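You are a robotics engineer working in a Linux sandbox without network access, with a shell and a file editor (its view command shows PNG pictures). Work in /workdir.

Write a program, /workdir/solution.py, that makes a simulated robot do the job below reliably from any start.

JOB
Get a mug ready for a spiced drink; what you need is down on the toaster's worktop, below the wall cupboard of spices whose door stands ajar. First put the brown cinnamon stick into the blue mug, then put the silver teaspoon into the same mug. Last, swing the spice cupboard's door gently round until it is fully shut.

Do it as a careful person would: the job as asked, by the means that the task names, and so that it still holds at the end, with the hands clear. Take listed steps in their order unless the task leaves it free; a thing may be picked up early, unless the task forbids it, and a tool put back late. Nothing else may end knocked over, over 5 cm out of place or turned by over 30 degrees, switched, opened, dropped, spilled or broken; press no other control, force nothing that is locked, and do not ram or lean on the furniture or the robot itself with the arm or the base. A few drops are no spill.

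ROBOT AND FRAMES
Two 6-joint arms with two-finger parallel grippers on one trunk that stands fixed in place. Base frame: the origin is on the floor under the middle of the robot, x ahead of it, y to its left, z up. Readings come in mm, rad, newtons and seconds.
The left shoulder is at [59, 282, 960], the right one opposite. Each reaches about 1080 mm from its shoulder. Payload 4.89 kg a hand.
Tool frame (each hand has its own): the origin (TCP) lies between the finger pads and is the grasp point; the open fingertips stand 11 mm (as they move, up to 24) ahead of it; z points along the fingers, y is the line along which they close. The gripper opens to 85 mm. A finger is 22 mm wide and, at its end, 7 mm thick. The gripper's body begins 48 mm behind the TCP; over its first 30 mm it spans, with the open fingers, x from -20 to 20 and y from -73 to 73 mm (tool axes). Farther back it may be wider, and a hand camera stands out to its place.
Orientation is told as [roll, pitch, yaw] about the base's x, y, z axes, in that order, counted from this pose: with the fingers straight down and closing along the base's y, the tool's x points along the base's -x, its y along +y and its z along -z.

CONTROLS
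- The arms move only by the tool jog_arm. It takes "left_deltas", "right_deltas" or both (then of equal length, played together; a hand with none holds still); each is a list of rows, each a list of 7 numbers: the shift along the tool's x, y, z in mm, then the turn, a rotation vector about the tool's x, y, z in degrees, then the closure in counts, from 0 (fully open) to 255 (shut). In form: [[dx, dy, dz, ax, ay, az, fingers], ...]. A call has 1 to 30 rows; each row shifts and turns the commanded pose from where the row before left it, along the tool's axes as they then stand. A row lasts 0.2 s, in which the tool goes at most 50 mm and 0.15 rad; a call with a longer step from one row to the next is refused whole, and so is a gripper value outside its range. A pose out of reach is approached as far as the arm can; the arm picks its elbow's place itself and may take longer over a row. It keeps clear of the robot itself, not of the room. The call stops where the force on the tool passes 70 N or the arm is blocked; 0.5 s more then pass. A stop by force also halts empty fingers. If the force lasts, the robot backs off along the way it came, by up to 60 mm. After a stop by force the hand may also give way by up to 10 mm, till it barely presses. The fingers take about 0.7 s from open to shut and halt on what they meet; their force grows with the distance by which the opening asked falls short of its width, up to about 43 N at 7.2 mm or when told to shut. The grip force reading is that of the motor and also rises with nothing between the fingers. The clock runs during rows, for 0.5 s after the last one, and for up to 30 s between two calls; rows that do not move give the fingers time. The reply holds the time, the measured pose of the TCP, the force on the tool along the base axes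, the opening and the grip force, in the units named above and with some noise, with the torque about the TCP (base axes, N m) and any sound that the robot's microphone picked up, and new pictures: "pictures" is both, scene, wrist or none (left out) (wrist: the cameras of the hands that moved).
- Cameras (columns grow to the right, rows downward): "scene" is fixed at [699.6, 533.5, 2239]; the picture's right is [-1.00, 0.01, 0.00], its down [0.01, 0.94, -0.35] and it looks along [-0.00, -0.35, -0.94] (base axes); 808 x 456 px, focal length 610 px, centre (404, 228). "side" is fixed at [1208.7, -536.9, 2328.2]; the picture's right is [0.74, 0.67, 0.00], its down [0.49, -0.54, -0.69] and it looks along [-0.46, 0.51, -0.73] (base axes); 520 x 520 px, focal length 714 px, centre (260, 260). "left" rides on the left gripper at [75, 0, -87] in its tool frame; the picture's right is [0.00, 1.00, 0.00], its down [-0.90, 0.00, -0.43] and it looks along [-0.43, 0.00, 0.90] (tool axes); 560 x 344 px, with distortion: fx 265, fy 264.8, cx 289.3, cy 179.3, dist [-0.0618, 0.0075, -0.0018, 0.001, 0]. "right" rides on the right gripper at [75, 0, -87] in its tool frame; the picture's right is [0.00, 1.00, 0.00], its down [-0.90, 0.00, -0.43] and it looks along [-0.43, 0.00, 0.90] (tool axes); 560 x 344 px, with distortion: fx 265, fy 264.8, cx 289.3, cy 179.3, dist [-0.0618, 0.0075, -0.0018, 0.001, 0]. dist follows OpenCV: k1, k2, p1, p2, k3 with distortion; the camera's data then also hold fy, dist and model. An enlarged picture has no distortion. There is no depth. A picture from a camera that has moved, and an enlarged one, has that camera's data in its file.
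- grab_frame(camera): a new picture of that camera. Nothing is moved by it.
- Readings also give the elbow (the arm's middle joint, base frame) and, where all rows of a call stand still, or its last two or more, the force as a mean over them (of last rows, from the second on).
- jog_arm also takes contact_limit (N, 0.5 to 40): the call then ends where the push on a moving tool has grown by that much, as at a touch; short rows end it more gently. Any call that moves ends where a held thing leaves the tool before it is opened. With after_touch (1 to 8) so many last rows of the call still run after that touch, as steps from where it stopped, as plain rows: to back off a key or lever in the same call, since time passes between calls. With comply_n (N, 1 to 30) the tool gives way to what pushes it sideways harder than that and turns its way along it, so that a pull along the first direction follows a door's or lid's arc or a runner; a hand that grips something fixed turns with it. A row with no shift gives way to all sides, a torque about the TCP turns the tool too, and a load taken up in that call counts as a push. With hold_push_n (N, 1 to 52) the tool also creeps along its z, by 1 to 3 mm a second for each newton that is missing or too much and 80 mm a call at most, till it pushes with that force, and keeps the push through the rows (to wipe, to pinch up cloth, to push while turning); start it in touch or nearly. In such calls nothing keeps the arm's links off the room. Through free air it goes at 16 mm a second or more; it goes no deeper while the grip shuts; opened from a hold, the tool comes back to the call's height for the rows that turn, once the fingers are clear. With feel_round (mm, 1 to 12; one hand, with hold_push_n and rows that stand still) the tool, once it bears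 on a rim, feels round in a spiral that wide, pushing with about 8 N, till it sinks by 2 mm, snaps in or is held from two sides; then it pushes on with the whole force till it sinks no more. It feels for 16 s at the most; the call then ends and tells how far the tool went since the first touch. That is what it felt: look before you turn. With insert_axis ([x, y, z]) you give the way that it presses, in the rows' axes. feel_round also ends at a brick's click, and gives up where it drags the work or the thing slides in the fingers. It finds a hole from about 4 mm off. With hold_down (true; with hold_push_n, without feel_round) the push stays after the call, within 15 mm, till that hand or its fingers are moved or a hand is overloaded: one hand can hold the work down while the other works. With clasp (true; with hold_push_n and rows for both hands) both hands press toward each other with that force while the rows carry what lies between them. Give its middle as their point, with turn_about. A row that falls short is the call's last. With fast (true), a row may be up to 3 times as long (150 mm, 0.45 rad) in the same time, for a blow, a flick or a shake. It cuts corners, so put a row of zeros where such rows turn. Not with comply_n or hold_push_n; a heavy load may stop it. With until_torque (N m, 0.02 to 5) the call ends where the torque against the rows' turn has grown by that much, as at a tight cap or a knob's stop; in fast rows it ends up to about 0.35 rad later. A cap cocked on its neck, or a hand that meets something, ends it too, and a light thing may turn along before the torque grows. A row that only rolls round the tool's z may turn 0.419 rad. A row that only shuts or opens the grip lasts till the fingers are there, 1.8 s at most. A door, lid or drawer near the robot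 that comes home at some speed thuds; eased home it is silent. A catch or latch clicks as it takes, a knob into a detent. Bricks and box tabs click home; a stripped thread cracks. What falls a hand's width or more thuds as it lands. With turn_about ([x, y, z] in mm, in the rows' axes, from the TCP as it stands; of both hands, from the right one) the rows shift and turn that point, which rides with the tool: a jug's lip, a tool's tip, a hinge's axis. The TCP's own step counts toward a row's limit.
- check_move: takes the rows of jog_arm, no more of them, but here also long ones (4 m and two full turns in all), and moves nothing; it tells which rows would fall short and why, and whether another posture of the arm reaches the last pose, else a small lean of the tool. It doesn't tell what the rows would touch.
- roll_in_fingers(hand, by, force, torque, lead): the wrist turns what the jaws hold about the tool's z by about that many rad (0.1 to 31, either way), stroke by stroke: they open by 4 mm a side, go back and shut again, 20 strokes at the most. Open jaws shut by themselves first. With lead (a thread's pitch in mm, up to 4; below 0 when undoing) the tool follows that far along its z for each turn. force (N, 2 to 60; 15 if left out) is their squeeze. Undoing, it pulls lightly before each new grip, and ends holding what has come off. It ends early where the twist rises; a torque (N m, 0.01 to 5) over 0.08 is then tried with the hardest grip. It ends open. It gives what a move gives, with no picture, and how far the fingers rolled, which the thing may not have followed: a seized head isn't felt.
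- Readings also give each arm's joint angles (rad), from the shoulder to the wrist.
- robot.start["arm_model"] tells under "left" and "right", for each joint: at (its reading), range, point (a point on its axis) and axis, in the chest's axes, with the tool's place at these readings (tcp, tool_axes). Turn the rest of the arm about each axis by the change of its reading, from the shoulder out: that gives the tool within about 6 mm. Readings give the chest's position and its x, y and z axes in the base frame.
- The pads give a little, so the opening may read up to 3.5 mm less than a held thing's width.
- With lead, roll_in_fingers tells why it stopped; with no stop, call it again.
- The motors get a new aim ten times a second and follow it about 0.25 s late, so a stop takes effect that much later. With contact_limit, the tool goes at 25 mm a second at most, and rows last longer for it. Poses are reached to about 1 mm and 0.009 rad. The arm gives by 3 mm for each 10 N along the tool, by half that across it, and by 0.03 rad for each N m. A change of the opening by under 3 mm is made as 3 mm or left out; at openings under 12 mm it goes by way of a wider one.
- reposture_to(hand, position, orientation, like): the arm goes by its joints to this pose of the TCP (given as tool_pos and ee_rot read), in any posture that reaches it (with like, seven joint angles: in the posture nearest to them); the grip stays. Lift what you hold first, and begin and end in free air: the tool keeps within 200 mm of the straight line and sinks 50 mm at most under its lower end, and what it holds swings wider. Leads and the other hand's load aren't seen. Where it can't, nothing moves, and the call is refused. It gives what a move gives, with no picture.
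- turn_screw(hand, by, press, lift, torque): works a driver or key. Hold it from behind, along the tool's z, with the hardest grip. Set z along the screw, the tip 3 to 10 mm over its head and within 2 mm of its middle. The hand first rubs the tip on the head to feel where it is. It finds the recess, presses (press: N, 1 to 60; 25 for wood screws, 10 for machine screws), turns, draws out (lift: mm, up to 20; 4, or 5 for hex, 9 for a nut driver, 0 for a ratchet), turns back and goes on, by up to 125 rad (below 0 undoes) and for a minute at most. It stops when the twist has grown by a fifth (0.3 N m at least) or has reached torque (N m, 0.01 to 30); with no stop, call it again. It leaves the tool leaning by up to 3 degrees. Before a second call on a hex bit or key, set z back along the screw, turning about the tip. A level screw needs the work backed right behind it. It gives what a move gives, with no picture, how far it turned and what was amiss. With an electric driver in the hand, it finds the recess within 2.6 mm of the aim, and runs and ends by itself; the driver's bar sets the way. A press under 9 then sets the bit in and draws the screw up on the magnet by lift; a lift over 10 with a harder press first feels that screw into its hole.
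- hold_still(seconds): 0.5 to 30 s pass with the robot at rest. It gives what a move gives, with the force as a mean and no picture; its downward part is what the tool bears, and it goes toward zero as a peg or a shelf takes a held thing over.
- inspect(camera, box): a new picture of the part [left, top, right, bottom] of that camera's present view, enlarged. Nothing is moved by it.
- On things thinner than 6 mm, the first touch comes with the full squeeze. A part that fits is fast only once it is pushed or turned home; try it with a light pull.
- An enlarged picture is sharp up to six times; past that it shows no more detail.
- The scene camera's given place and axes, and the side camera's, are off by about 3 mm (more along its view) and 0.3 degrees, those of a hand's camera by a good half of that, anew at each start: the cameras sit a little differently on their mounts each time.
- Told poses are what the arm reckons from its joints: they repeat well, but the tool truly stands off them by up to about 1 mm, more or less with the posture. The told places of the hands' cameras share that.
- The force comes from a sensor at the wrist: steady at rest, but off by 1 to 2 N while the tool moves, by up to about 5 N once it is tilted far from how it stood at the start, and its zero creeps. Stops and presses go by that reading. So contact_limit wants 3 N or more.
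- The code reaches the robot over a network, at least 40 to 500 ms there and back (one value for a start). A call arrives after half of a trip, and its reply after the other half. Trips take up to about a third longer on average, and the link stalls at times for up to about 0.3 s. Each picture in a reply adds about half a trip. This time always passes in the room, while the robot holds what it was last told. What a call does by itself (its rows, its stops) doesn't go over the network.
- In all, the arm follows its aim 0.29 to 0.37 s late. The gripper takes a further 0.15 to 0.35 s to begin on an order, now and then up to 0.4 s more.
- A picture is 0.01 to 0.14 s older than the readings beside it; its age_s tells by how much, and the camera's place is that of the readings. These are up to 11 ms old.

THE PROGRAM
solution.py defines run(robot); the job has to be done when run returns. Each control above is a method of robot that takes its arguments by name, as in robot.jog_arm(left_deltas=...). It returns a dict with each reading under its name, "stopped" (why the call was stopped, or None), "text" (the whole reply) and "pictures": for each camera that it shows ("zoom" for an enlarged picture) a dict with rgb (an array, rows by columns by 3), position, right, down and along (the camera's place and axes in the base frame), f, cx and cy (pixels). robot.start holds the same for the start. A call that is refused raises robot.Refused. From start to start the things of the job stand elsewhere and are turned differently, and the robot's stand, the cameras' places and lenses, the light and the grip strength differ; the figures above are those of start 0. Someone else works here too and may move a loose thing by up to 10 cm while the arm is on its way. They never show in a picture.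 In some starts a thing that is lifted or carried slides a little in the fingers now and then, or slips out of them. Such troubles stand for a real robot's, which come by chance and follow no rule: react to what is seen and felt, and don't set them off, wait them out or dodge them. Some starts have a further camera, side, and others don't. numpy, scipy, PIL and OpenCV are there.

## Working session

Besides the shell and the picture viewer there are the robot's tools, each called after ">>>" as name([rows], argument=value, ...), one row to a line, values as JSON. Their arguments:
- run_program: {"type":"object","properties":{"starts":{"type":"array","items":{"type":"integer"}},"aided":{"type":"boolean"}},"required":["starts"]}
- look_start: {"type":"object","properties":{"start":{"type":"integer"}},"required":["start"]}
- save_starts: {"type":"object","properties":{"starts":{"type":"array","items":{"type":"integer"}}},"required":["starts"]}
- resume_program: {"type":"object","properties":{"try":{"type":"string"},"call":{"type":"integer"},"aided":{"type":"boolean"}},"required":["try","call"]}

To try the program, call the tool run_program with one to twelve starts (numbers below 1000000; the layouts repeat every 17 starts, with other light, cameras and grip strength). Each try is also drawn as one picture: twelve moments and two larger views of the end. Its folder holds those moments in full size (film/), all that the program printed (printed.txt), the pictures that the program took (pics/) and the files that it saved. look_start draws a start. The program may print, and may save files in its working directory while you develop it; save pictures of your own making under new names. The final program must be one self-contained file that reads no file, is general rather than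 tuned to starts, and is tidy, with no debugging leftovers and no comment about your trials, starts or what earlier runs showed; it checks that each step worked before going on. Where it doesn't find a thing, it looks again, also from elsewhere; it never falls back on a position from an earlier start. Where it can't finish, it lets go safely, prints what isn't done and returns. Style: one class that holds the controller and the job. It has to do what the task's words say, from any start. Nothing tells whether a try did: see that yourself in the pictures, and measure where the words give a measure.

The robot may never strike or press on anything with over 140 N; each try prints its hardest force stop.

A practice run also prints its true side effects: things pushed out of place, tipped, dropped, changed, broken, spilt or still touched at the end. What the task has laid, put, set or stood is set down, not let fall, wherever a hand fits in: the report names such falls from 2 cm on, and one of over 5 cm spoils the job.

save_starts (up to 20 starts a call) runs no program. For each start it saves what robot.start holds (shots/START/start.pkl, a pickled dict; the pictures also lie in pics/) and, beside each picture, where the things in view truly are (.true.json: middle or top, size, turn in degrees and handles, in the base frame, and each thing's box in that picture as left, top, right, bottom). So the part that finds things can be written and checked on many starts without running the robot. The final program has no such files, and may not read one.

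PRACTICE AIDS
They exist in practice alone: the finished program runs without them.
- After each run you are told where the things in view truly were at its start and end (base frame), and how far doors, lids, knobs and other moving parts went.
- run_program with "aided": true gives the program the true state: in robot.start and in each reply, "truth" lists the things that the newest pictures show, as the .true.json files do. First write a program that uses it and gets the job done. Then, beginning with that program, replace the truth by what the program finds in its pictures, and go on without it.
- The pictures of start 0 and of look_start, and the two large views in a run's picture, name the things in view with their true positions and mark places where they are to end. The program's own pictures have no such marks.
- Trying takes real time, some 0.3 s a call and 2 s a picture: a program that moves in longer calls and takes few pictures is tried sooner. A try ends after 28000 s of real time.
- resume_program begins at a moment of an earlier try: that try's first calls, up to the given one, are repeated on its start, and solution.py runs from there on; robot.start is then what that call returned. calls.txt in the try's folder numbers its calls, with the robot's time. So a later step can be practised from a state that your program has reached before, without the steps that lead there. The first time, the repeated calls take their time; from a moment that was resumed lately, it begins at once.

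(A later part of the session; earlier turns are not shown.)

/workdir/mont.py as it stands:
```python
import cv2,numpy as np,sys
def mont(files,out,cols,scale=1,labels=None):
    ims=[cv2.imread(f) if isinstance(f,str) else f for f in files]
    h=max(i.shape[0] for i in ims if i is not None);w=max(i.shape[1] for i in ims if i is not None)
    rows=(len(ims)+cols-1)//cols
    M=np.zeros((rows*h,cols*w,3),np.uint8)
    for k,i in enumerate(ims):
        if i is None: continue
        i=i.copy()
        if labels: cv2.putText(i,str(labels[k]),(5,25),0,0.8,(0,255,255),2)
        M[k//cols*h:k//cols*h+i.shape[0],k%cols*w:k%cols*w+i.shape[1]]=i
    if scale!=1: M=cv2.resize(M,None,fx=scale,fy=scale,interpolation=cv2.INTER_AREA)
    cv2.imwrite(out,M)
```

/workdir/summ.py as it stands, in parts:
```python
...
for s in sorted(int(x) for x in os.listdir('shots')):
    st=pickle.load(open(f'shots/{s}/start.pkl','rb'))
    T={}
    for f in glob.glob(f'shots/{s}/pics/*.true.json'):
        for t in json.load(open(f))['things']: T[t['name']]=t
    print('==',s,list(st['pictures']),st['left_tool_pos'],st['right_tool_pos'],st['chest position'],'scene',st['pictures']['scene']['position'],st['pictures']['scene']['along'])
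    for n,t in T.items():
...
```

View /workdir/v/scene.png

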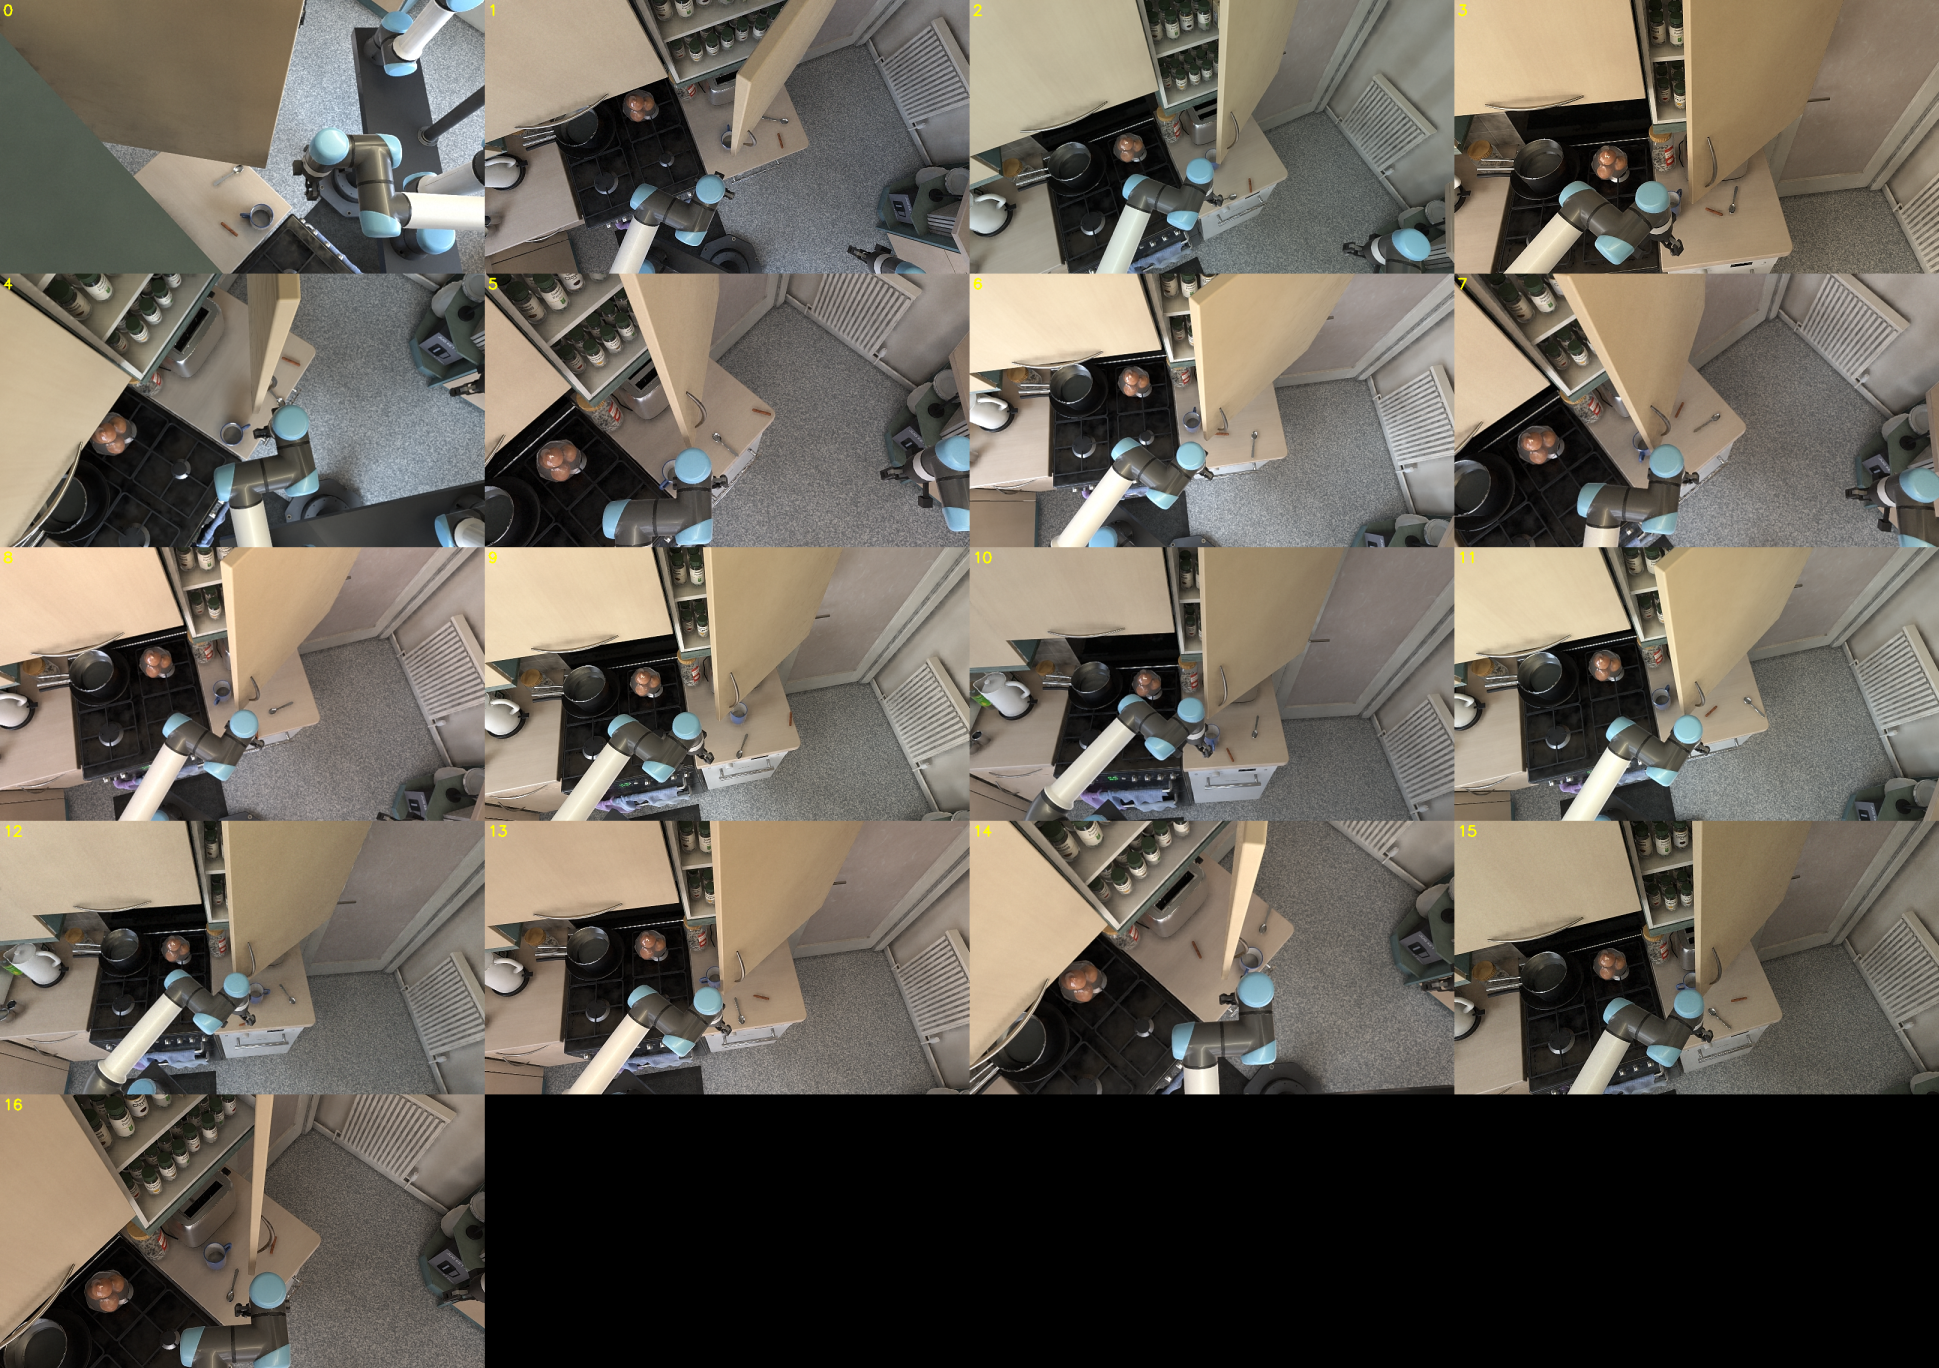

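View /workdir/v/left.png

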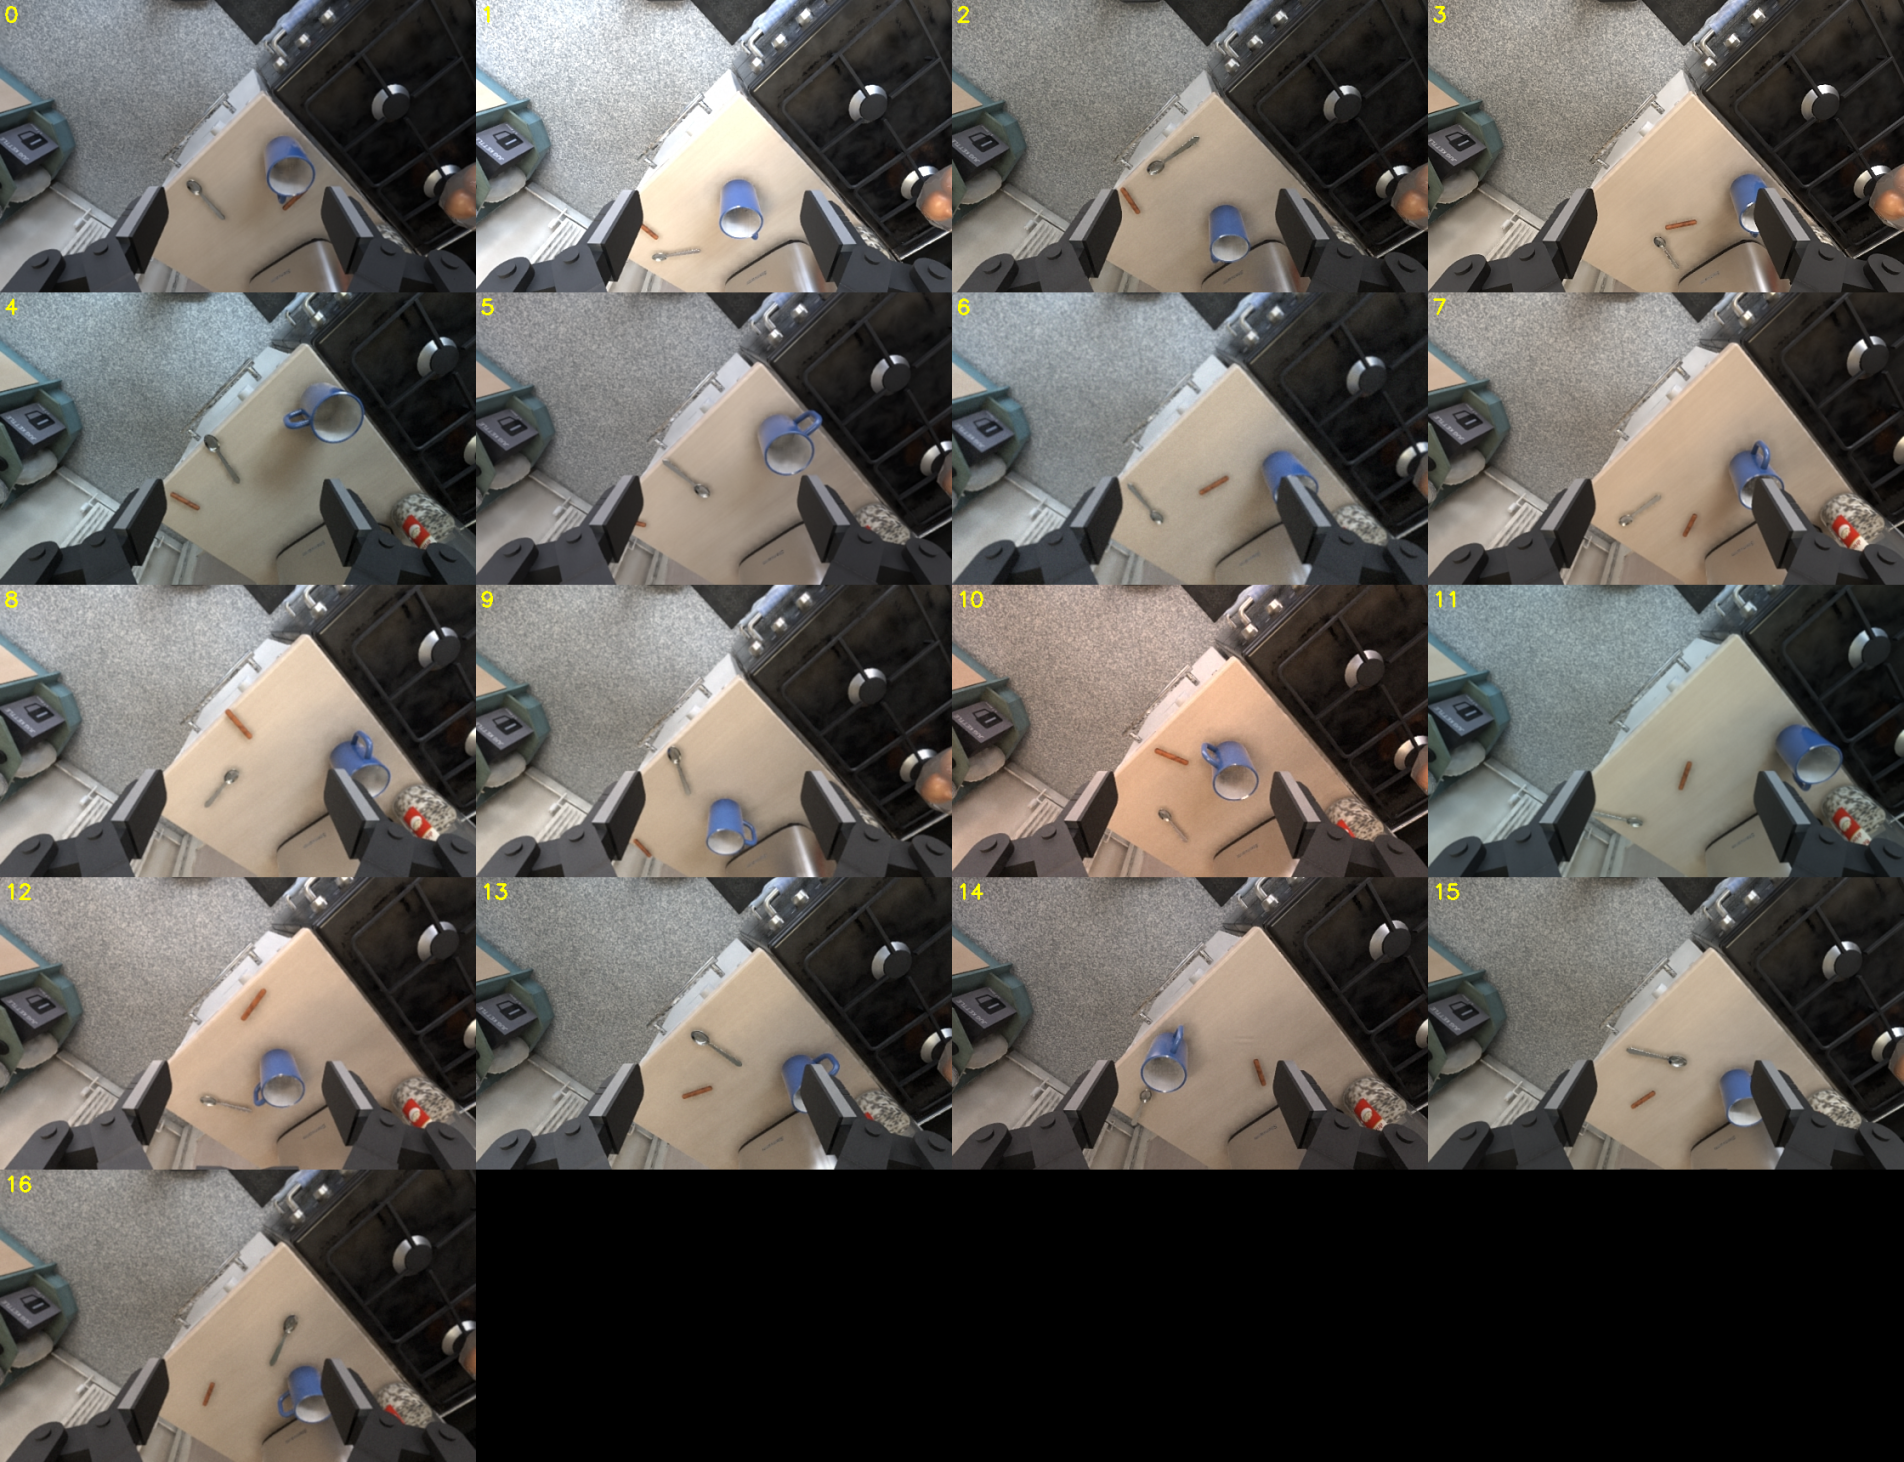

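View /workdir/v/side.png

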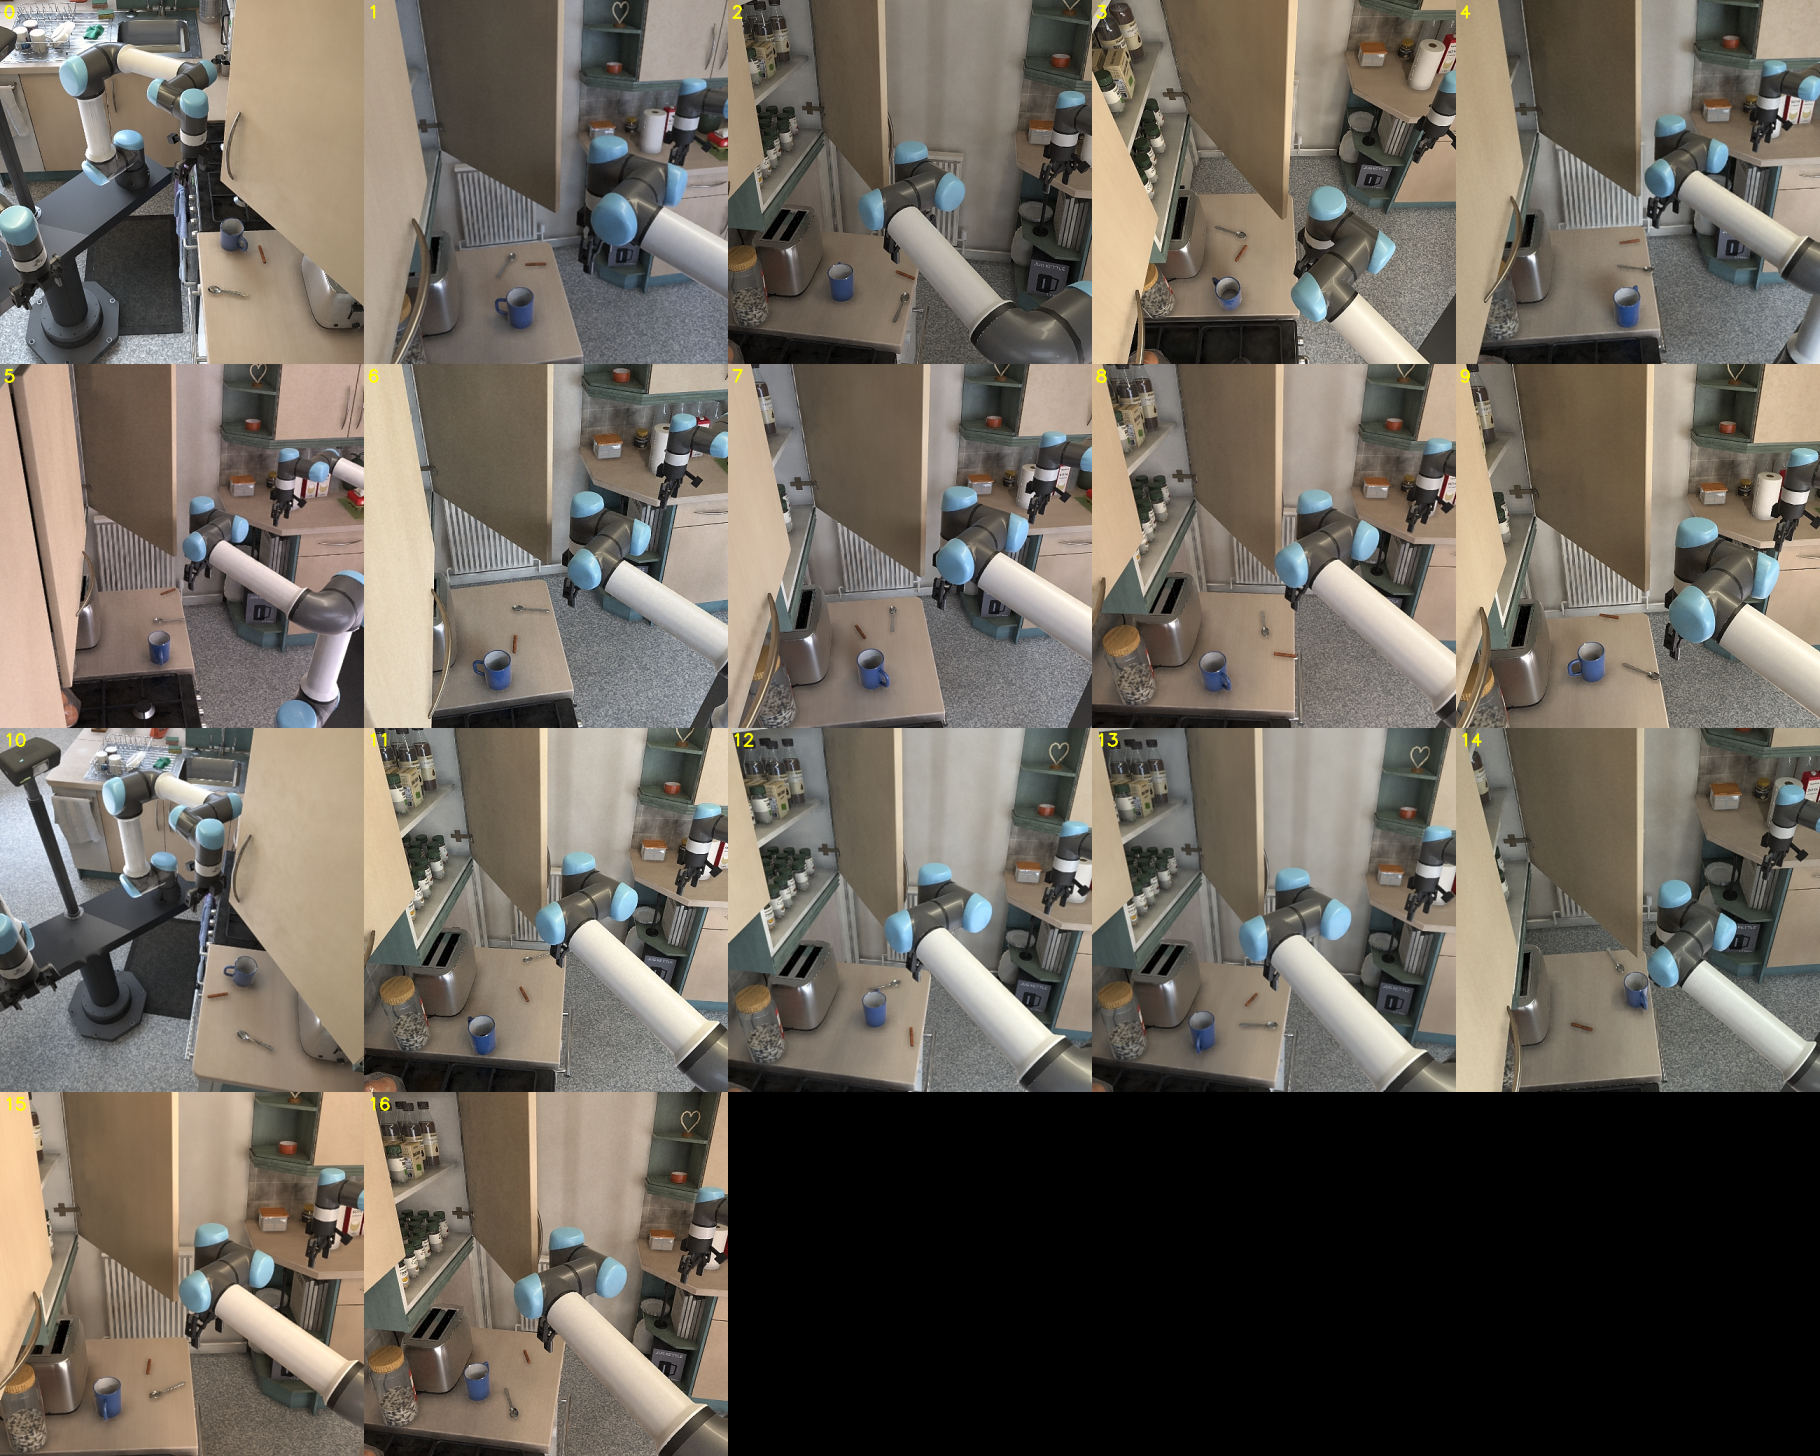

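```bash
cd /workdir; cat > lib.py <<'E'
import pickle,json,glob,numpy as np,cv2
from mont import mont
def load(s):
    st=pickle.load(open(f'shots/{s}/start.pkl','rb'))
    T={}
    for f in glob.glob(f'shots/{s}/pics/*.true.json'):
        for t in json.load(open(f))['things']: T[t['name']]=t
    return st,T
def proj(p,P):
    d=np.asarray(P,float)-p['position']
    z=d@np.array(p['along']);x=d@np.array(p['right'])/z;y=d@np.array(p['down'])/z
    ok=z>1
    if 'dist' in p:
        k1,k2,p1,p2,k3=p['dist'];r2=x*x+y*y;g=1+k1*r2+k2*r2*r2+k3*r2**3
        x,y=x*g+2*p1*x*y+p2*(r2+2*x*x),y*g+p1*(r2+2*y*y)+2*p2*x*y
    return np.stack([np.where(ok,p['f']*x+p['cx'],-1e4),np.where(ok,p.get('fy',p['f'])*y+p['cy'],-1e4)],-1)
def ray(p,uv):
    uv=np.asarray(uv,float)
    xd=(uv[...,0]-p['cx'])/p['f'];yd=(uv[...,1]-p['cy'])/p.get('fy',p['f']);x,y=xd,yd
    if 'dist' in p:
        k1,k2,p1,p2,k3=p['dist']
        for _ in range(10):
            r2=x*x+y*y;g=1+k1*r2+k2*r2*r2+k3*r2**3
            x,y=(xd-2*p1*x*y-p2*(r2+2*x*x))/g,(yd-p1*(r2+2*y*y)-2*p2*x*y)/g
    return x[...,None]*np.array(p['right'])+y[...,None]*np.array(p['down'])+np.array(p['along'])
def hit(p,uv,z):
    r=ray(p,uv);return p['position']+r*((z-p['position'][2])/r[...,2])[...,None]
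U=np.array([1,-1,0])/2**.5;W=np.array([1,1,0])/2**.5;Z=np.array([0,0,1.])
def piv(T): return np.array(T['spice cupboard door']['pivot'])
def rect(p,o,z,a=(-700,200),b=(-550,400),res=1):
    A,B=np.meshgrid(np.arange(a[0],a[1],res),np.arange(b[1],b[0],-res))
    P=o+A[...,None]*U+B[...,None]*W+z*Z
    uv=proj(p,P).astype(np.float32)
    im=cv2.remap(p['rgb'][...,::-1],uv[...,0],uv[...,1],cv2.INTER_CUBIC)
    for x in range(int(np.ceil(a[0]/100))*100,a[1],100):
        X=int((x-a[0])/res);cv2.line(im,(X,0),(X,im.shape[0]),(0,255,0),1);cv2.putText(im,str(x),(X+2,12),0,.4,(0,255,255))
    for y in range(int(np.ceil(b[0]/100))*100,b[1],100):
        Y=int((b[1]-y)/res);cv2.line(im,(0,Y),(im.shape[1],Y),(0,255,0),1);cv2.putText(im,str(y),(2,Y-2),0,.4,(0,255,255))
    return im
def loadpic(f):
    p=json.load(open(f.replace('.png','.json')))
    p={k:(np.array(v) if isinstance(v,list) else v) for k,v in p.items()}
    p['rgb']=cv2.imread(f)[...,::-1].copy();return p
E
python3 -c "
from lib import *
ims=[]
for s,c in ((4,'left'),(4,'scene'),(16,'scene'),(12,'side')):
    st,T=load(s);ims.append(rect(st['pictures'][c],piv(T),910))
mont(ims,'v/r.png',2,0.9)
for s in range(17):
    st,T=load(s);o=piv(T)
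    f=lambda P:(round((np.array(P)-o)@U),round((np.array(P)-o)@W))
    print(s,'robot',f([0,0,0]),'stick',f(T['cinnamon stick']['centre']),'spoon',f(T['teaspoon']['centre']),'mug',f(T['blue mug']['centre']),'door',f(T['spice cupboard door']['centre']),f(T['spice cupboard door']['handles'][0]))
"
```

```text
0 robot (-690, -931) stick (-441, -129) spoon (-299, -261) mug (-480, -220) door (-219, -141) (-370, -293)
1 robot (-690, -931) stick (-174, -270) spoon (-161, -164) mug (-395, -173) door (-219, -141) (-370, -293)
2 robot (-690, -931) stick (-257, -310) spoon (-409, -319) mug (-354, -118) door (-219, -141) (-370, -293)
3 robot (-690, -931) stick (-324, -144) spoon (-232, -99) mug (-482, -100) door (-219, -141) (-370, -293)
4 robot (-590, -931) stick (-148, -284) spoon (-288, -293) mug (-485, -259) door (-219, -143) (-369, -294)
5 robot (-640, -931) stick (-89, -296) spoon (-282, -284) mug (-505, -226) door (-219, -143) (-369, -294)
6 robot (-640, -931) stick (-349, -194) spoon (-204, -269) mug (-472, -112) door (-219, -143) (-369, -294)
7 robot (-590, -931) stick (-220, -108) spoon (-172, -224) mug (-431, -156) door (-219, -143) (-369, -294)
8 robot (-590, -931) stick (-354, -315) spoon (-211, -235) mug (-474, -117) door (-219, -143) (-369, -294)
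9 robot (-690, -931) stick (-62, -202) spoon (-322, -288) mug (-319, -125) door (-219, -141) (-370, -293)
10 robot (-640, -931) stick (-326, -291) spoon (-180, -150) mug (-408, -224) door (-219, -143) (-369, -294)
11 robot (-590, -931) stick (-295, -204) spoon (-91, -232) mug (-496, -95) door (-219, -143) (-369, -294)
12 robot (-590, -931) stick (-390, -313) spoon (-168, -175) mug (-314, -180) door (-219, -143) (-369, -294)
13 robot (-640, -931) stick (-241, -213) spoon (-356, -258) mug (-462, -102) door (-219, -143) (-369, -294)
14 robot (-590, -931) stick (-366, -113) spoon (-95, -233) mug (-288, -301) door (-219, -143) (-369, -294)
15 robot (-640, -931) stick (-211, -207) spoon (-323, -268) mug (-416, -91) door (-219, -143) (-369, -294)
16 robot (-640, -931) stick (-200, -216) spoon (-416, -201) mug (-370, -94) door (-219, -143) (-369, -294)
```

View /workdir/v/r.png

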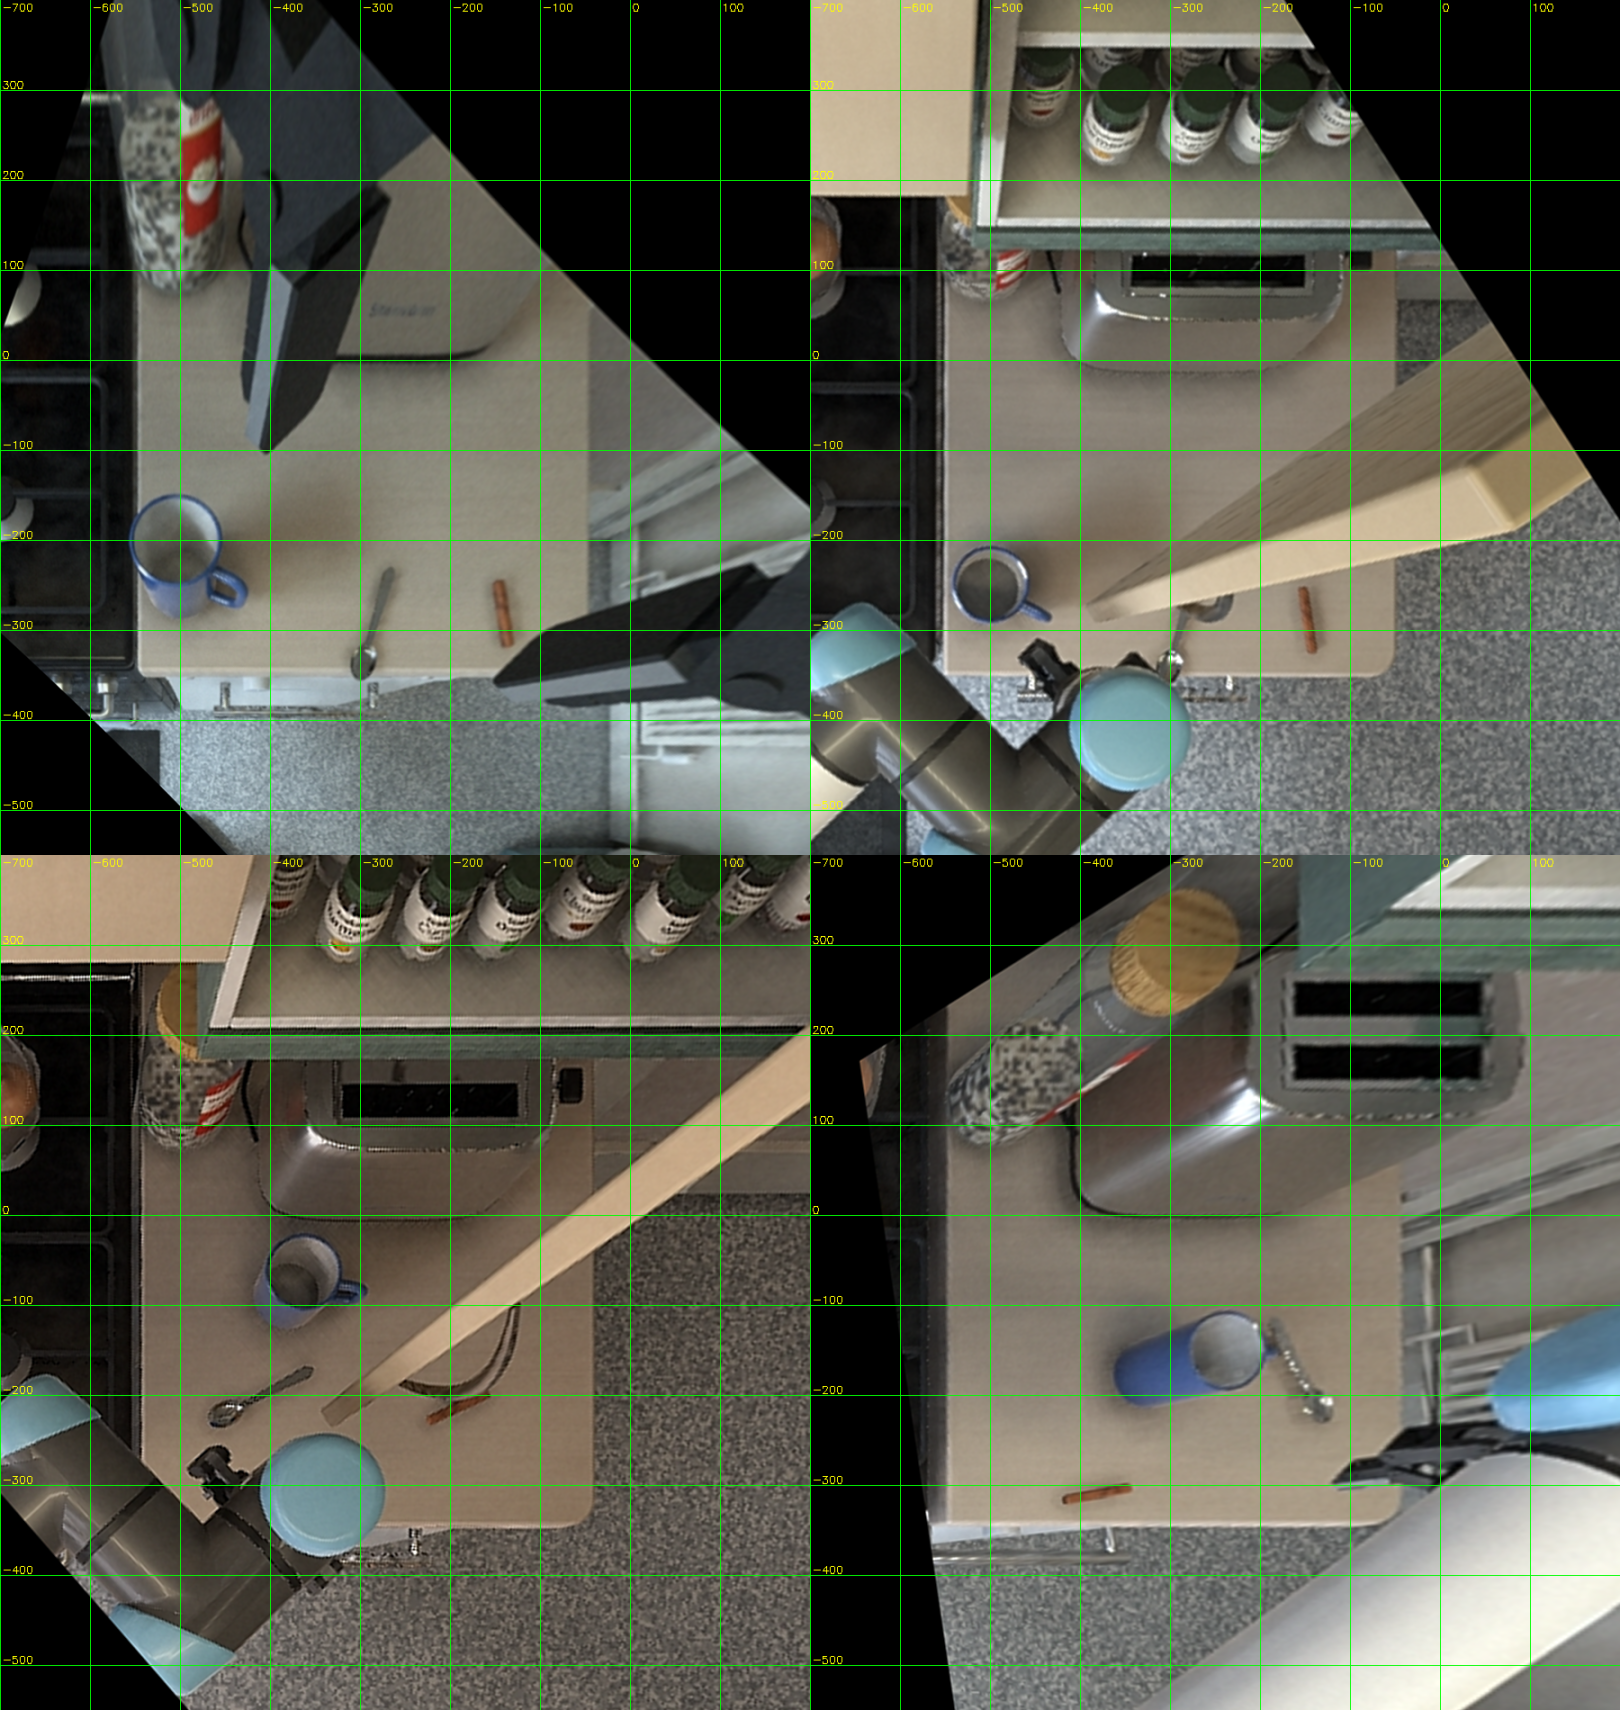

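```bash
cd /workdir; cat > ov.py <<'E'
from lib import *
import itertools
def box(im,p,o,ax,lo,hi,col,k):
    C={c:o+sum(ax[i]*(hi[i] if c[i] else lo[i]) for i in range(3)) for c in itertools.product((0,1),repeat=3)}
    for a in C:
        for b in C:
            if a<b and sum(x!=y for x,y in zip(a,b))==1:
                uv=proj(p,np.linspace(C[a],C[b],30))
                uv=uv[(abs(uv)<2000).all(1)]
                cv2.polylines(im,[np.round((uv*k)*16).astype(np.int32)],False,col,1,cv2.LINE_AA,4)
def draw(s,c,k=2):
    st,T=load(s);p=st['pictures'][c];o=piv(T)
    im=cv2.resize(p['rgb'][...,::-1],None,fx=k,fy=k,interpolation=cv2.INTER_CUBIC)
    a=np.radians(35);d=-np.cos(a)*U-np.sin(a)*W;n=np.sin(a)*U-np.cos(a)*W
    box(im,p,o,(d,n,Z),(0,-18,1340),(500,0,2050),(0,0,255),k)
    box(im,p,o,(U,W,Z),(-500,18,1340),(0,320,2050),(0,255,0),k)
    box(im,p,o,(U,W,Z),(-545,-345,909),(-45,300,910),(255,0,0),k)
    box(im,p,o,(U,W,Z),(-410,0,910),(-130,170,1100),(255,255,0),k)
    box(im,p,o,(U,W,Z),(-555,75,910),(-445,185,1170),(255,0,255),k)
    return im
if __name__=='__main__':
    mont([draw(12,'side'),draw(0,'side')],'v/r.png',2,0.9)
    mont([draw(16,'scene'),draw(13,'scene')],'v/r2.png',1,0.9)
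E
python3 ov.py
```

```text
(no output)
```

View /workdir/v/r.png

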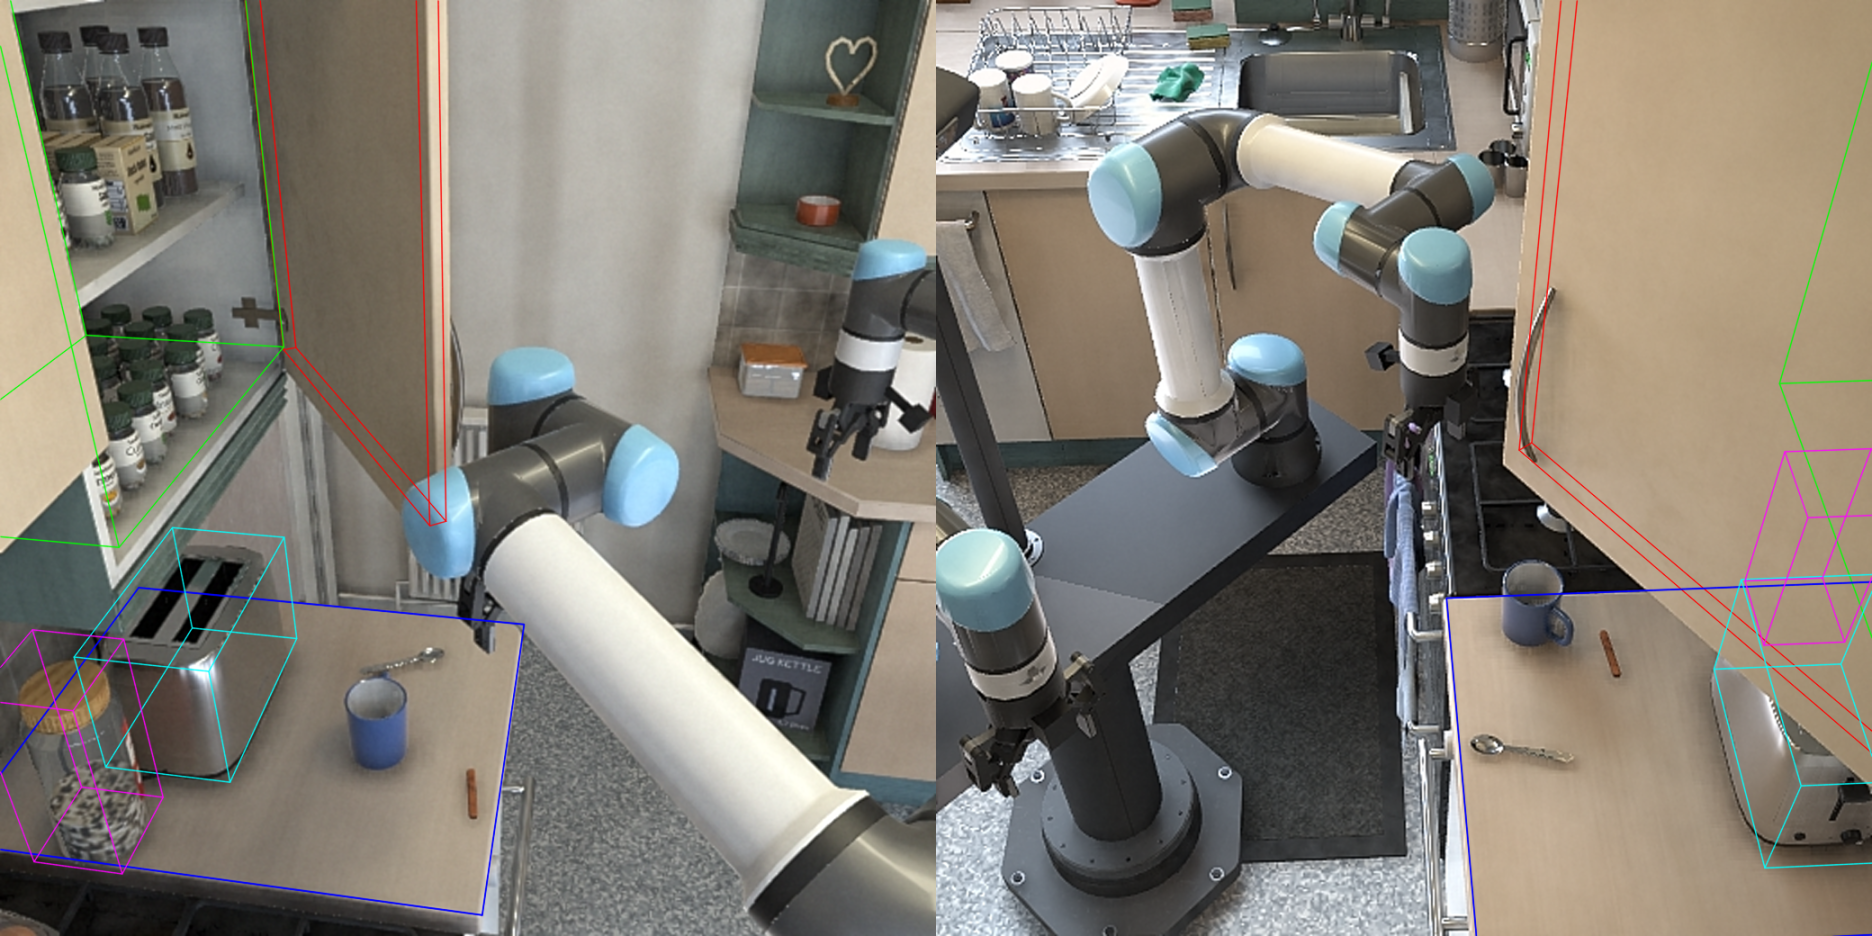

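View /workdir/v/r2.png

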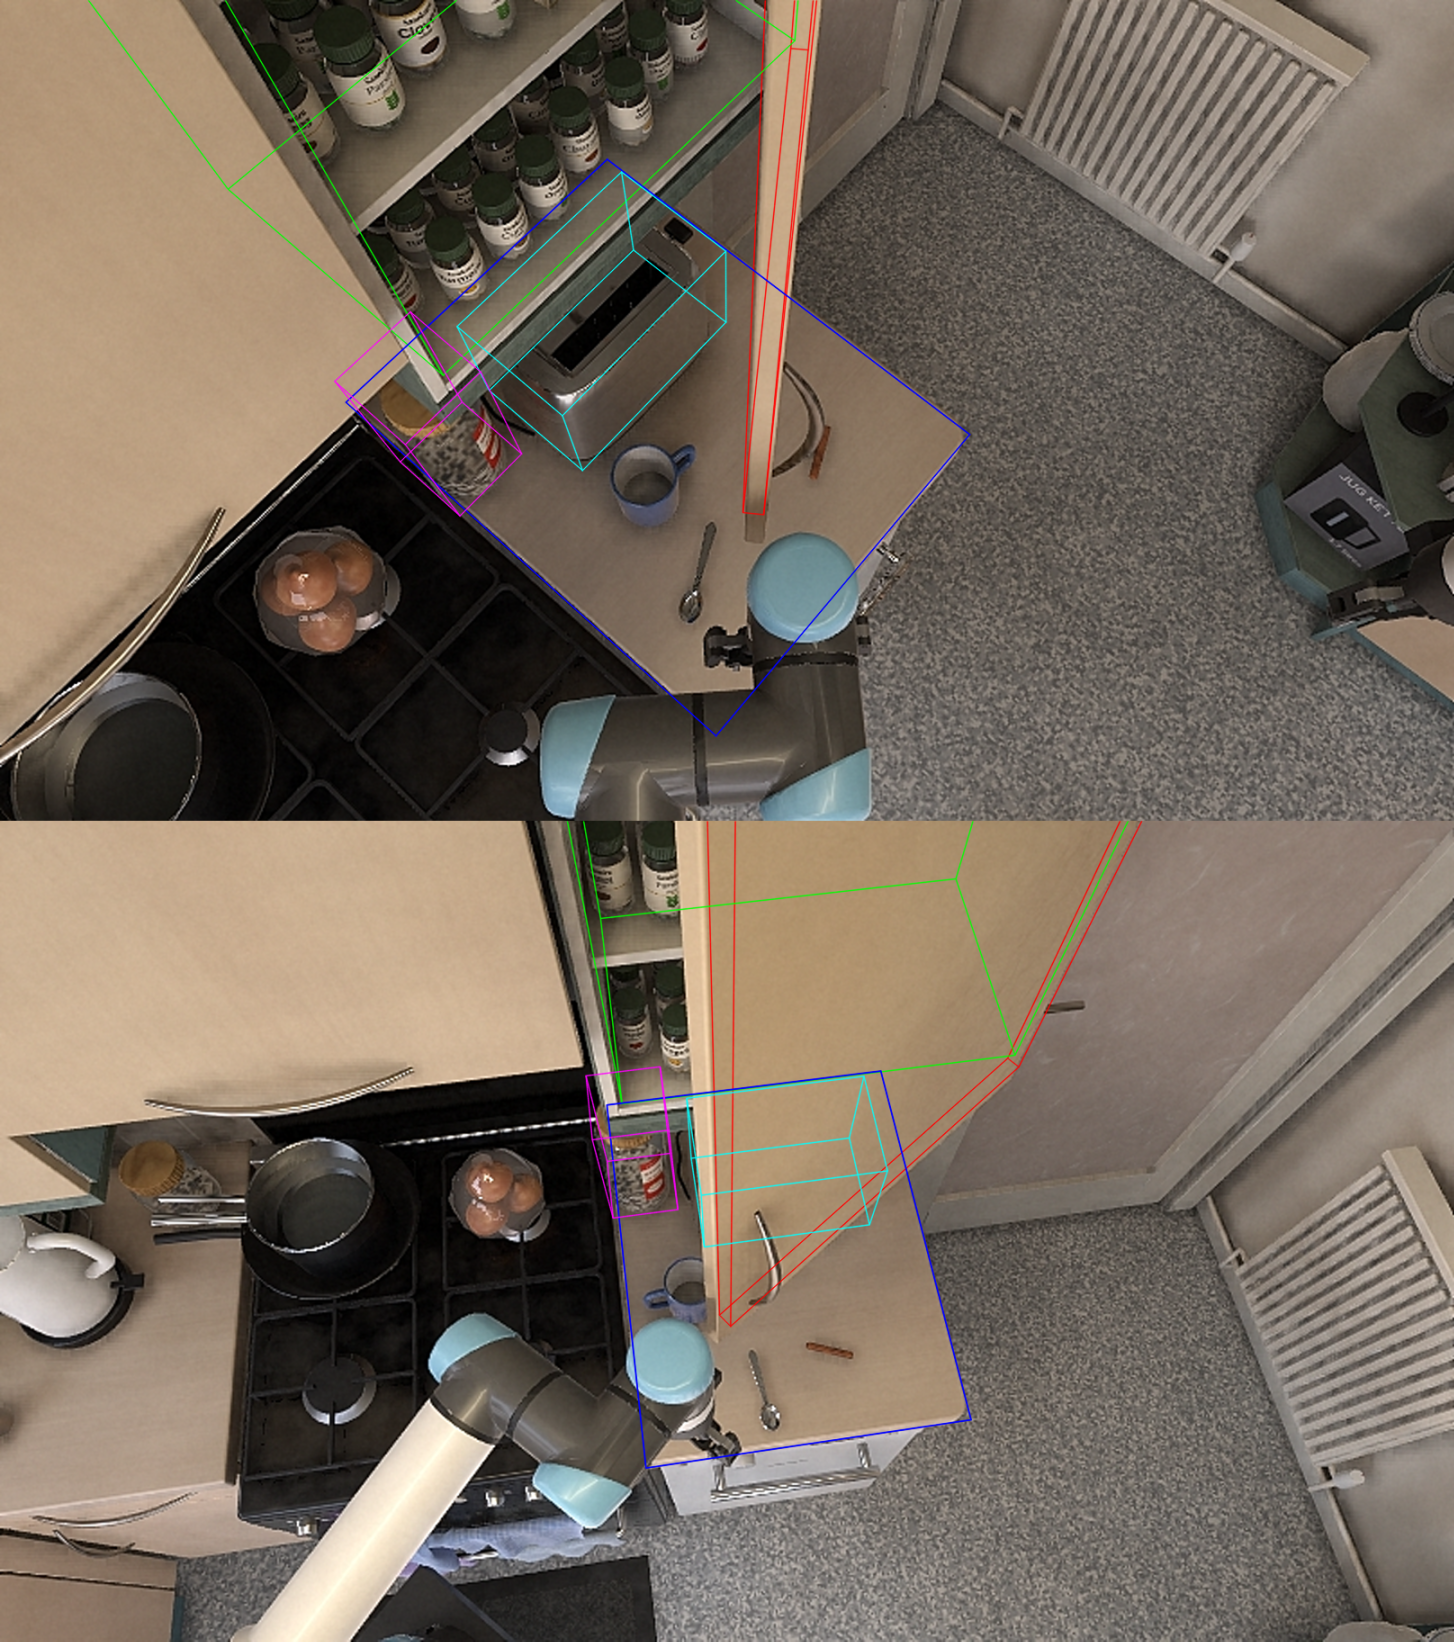

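```bash
cd /workdir; sed -i 's/(0,-18,1340),(500,0,2050)/(3,-18,1310),(517,0,2036)/; s/(-500,18,1340),(0,320,2050)/(-520,18,1262),(0,320,1310)/; s/(-555,75,910),(-445,185,1170)/(-550,75,910),(-450,175,1150)/' ov.py
sed -i 's/^    return im$/    box(im,p,o,(U,W,Z),(-1120,0,1540),(-525,320,2036),(0,255,255),k)\n    return im/' ov.py
python3 -c "
from ov import *
mont([draw(7,'side')[100:900],draw(10,'side')[100:900],draw(16,'scene')[:800,200:1240],draw(6,'scene')[:800,100:1140]],'v/r.png',2,0.8)
"
```

```text
(no output)
```

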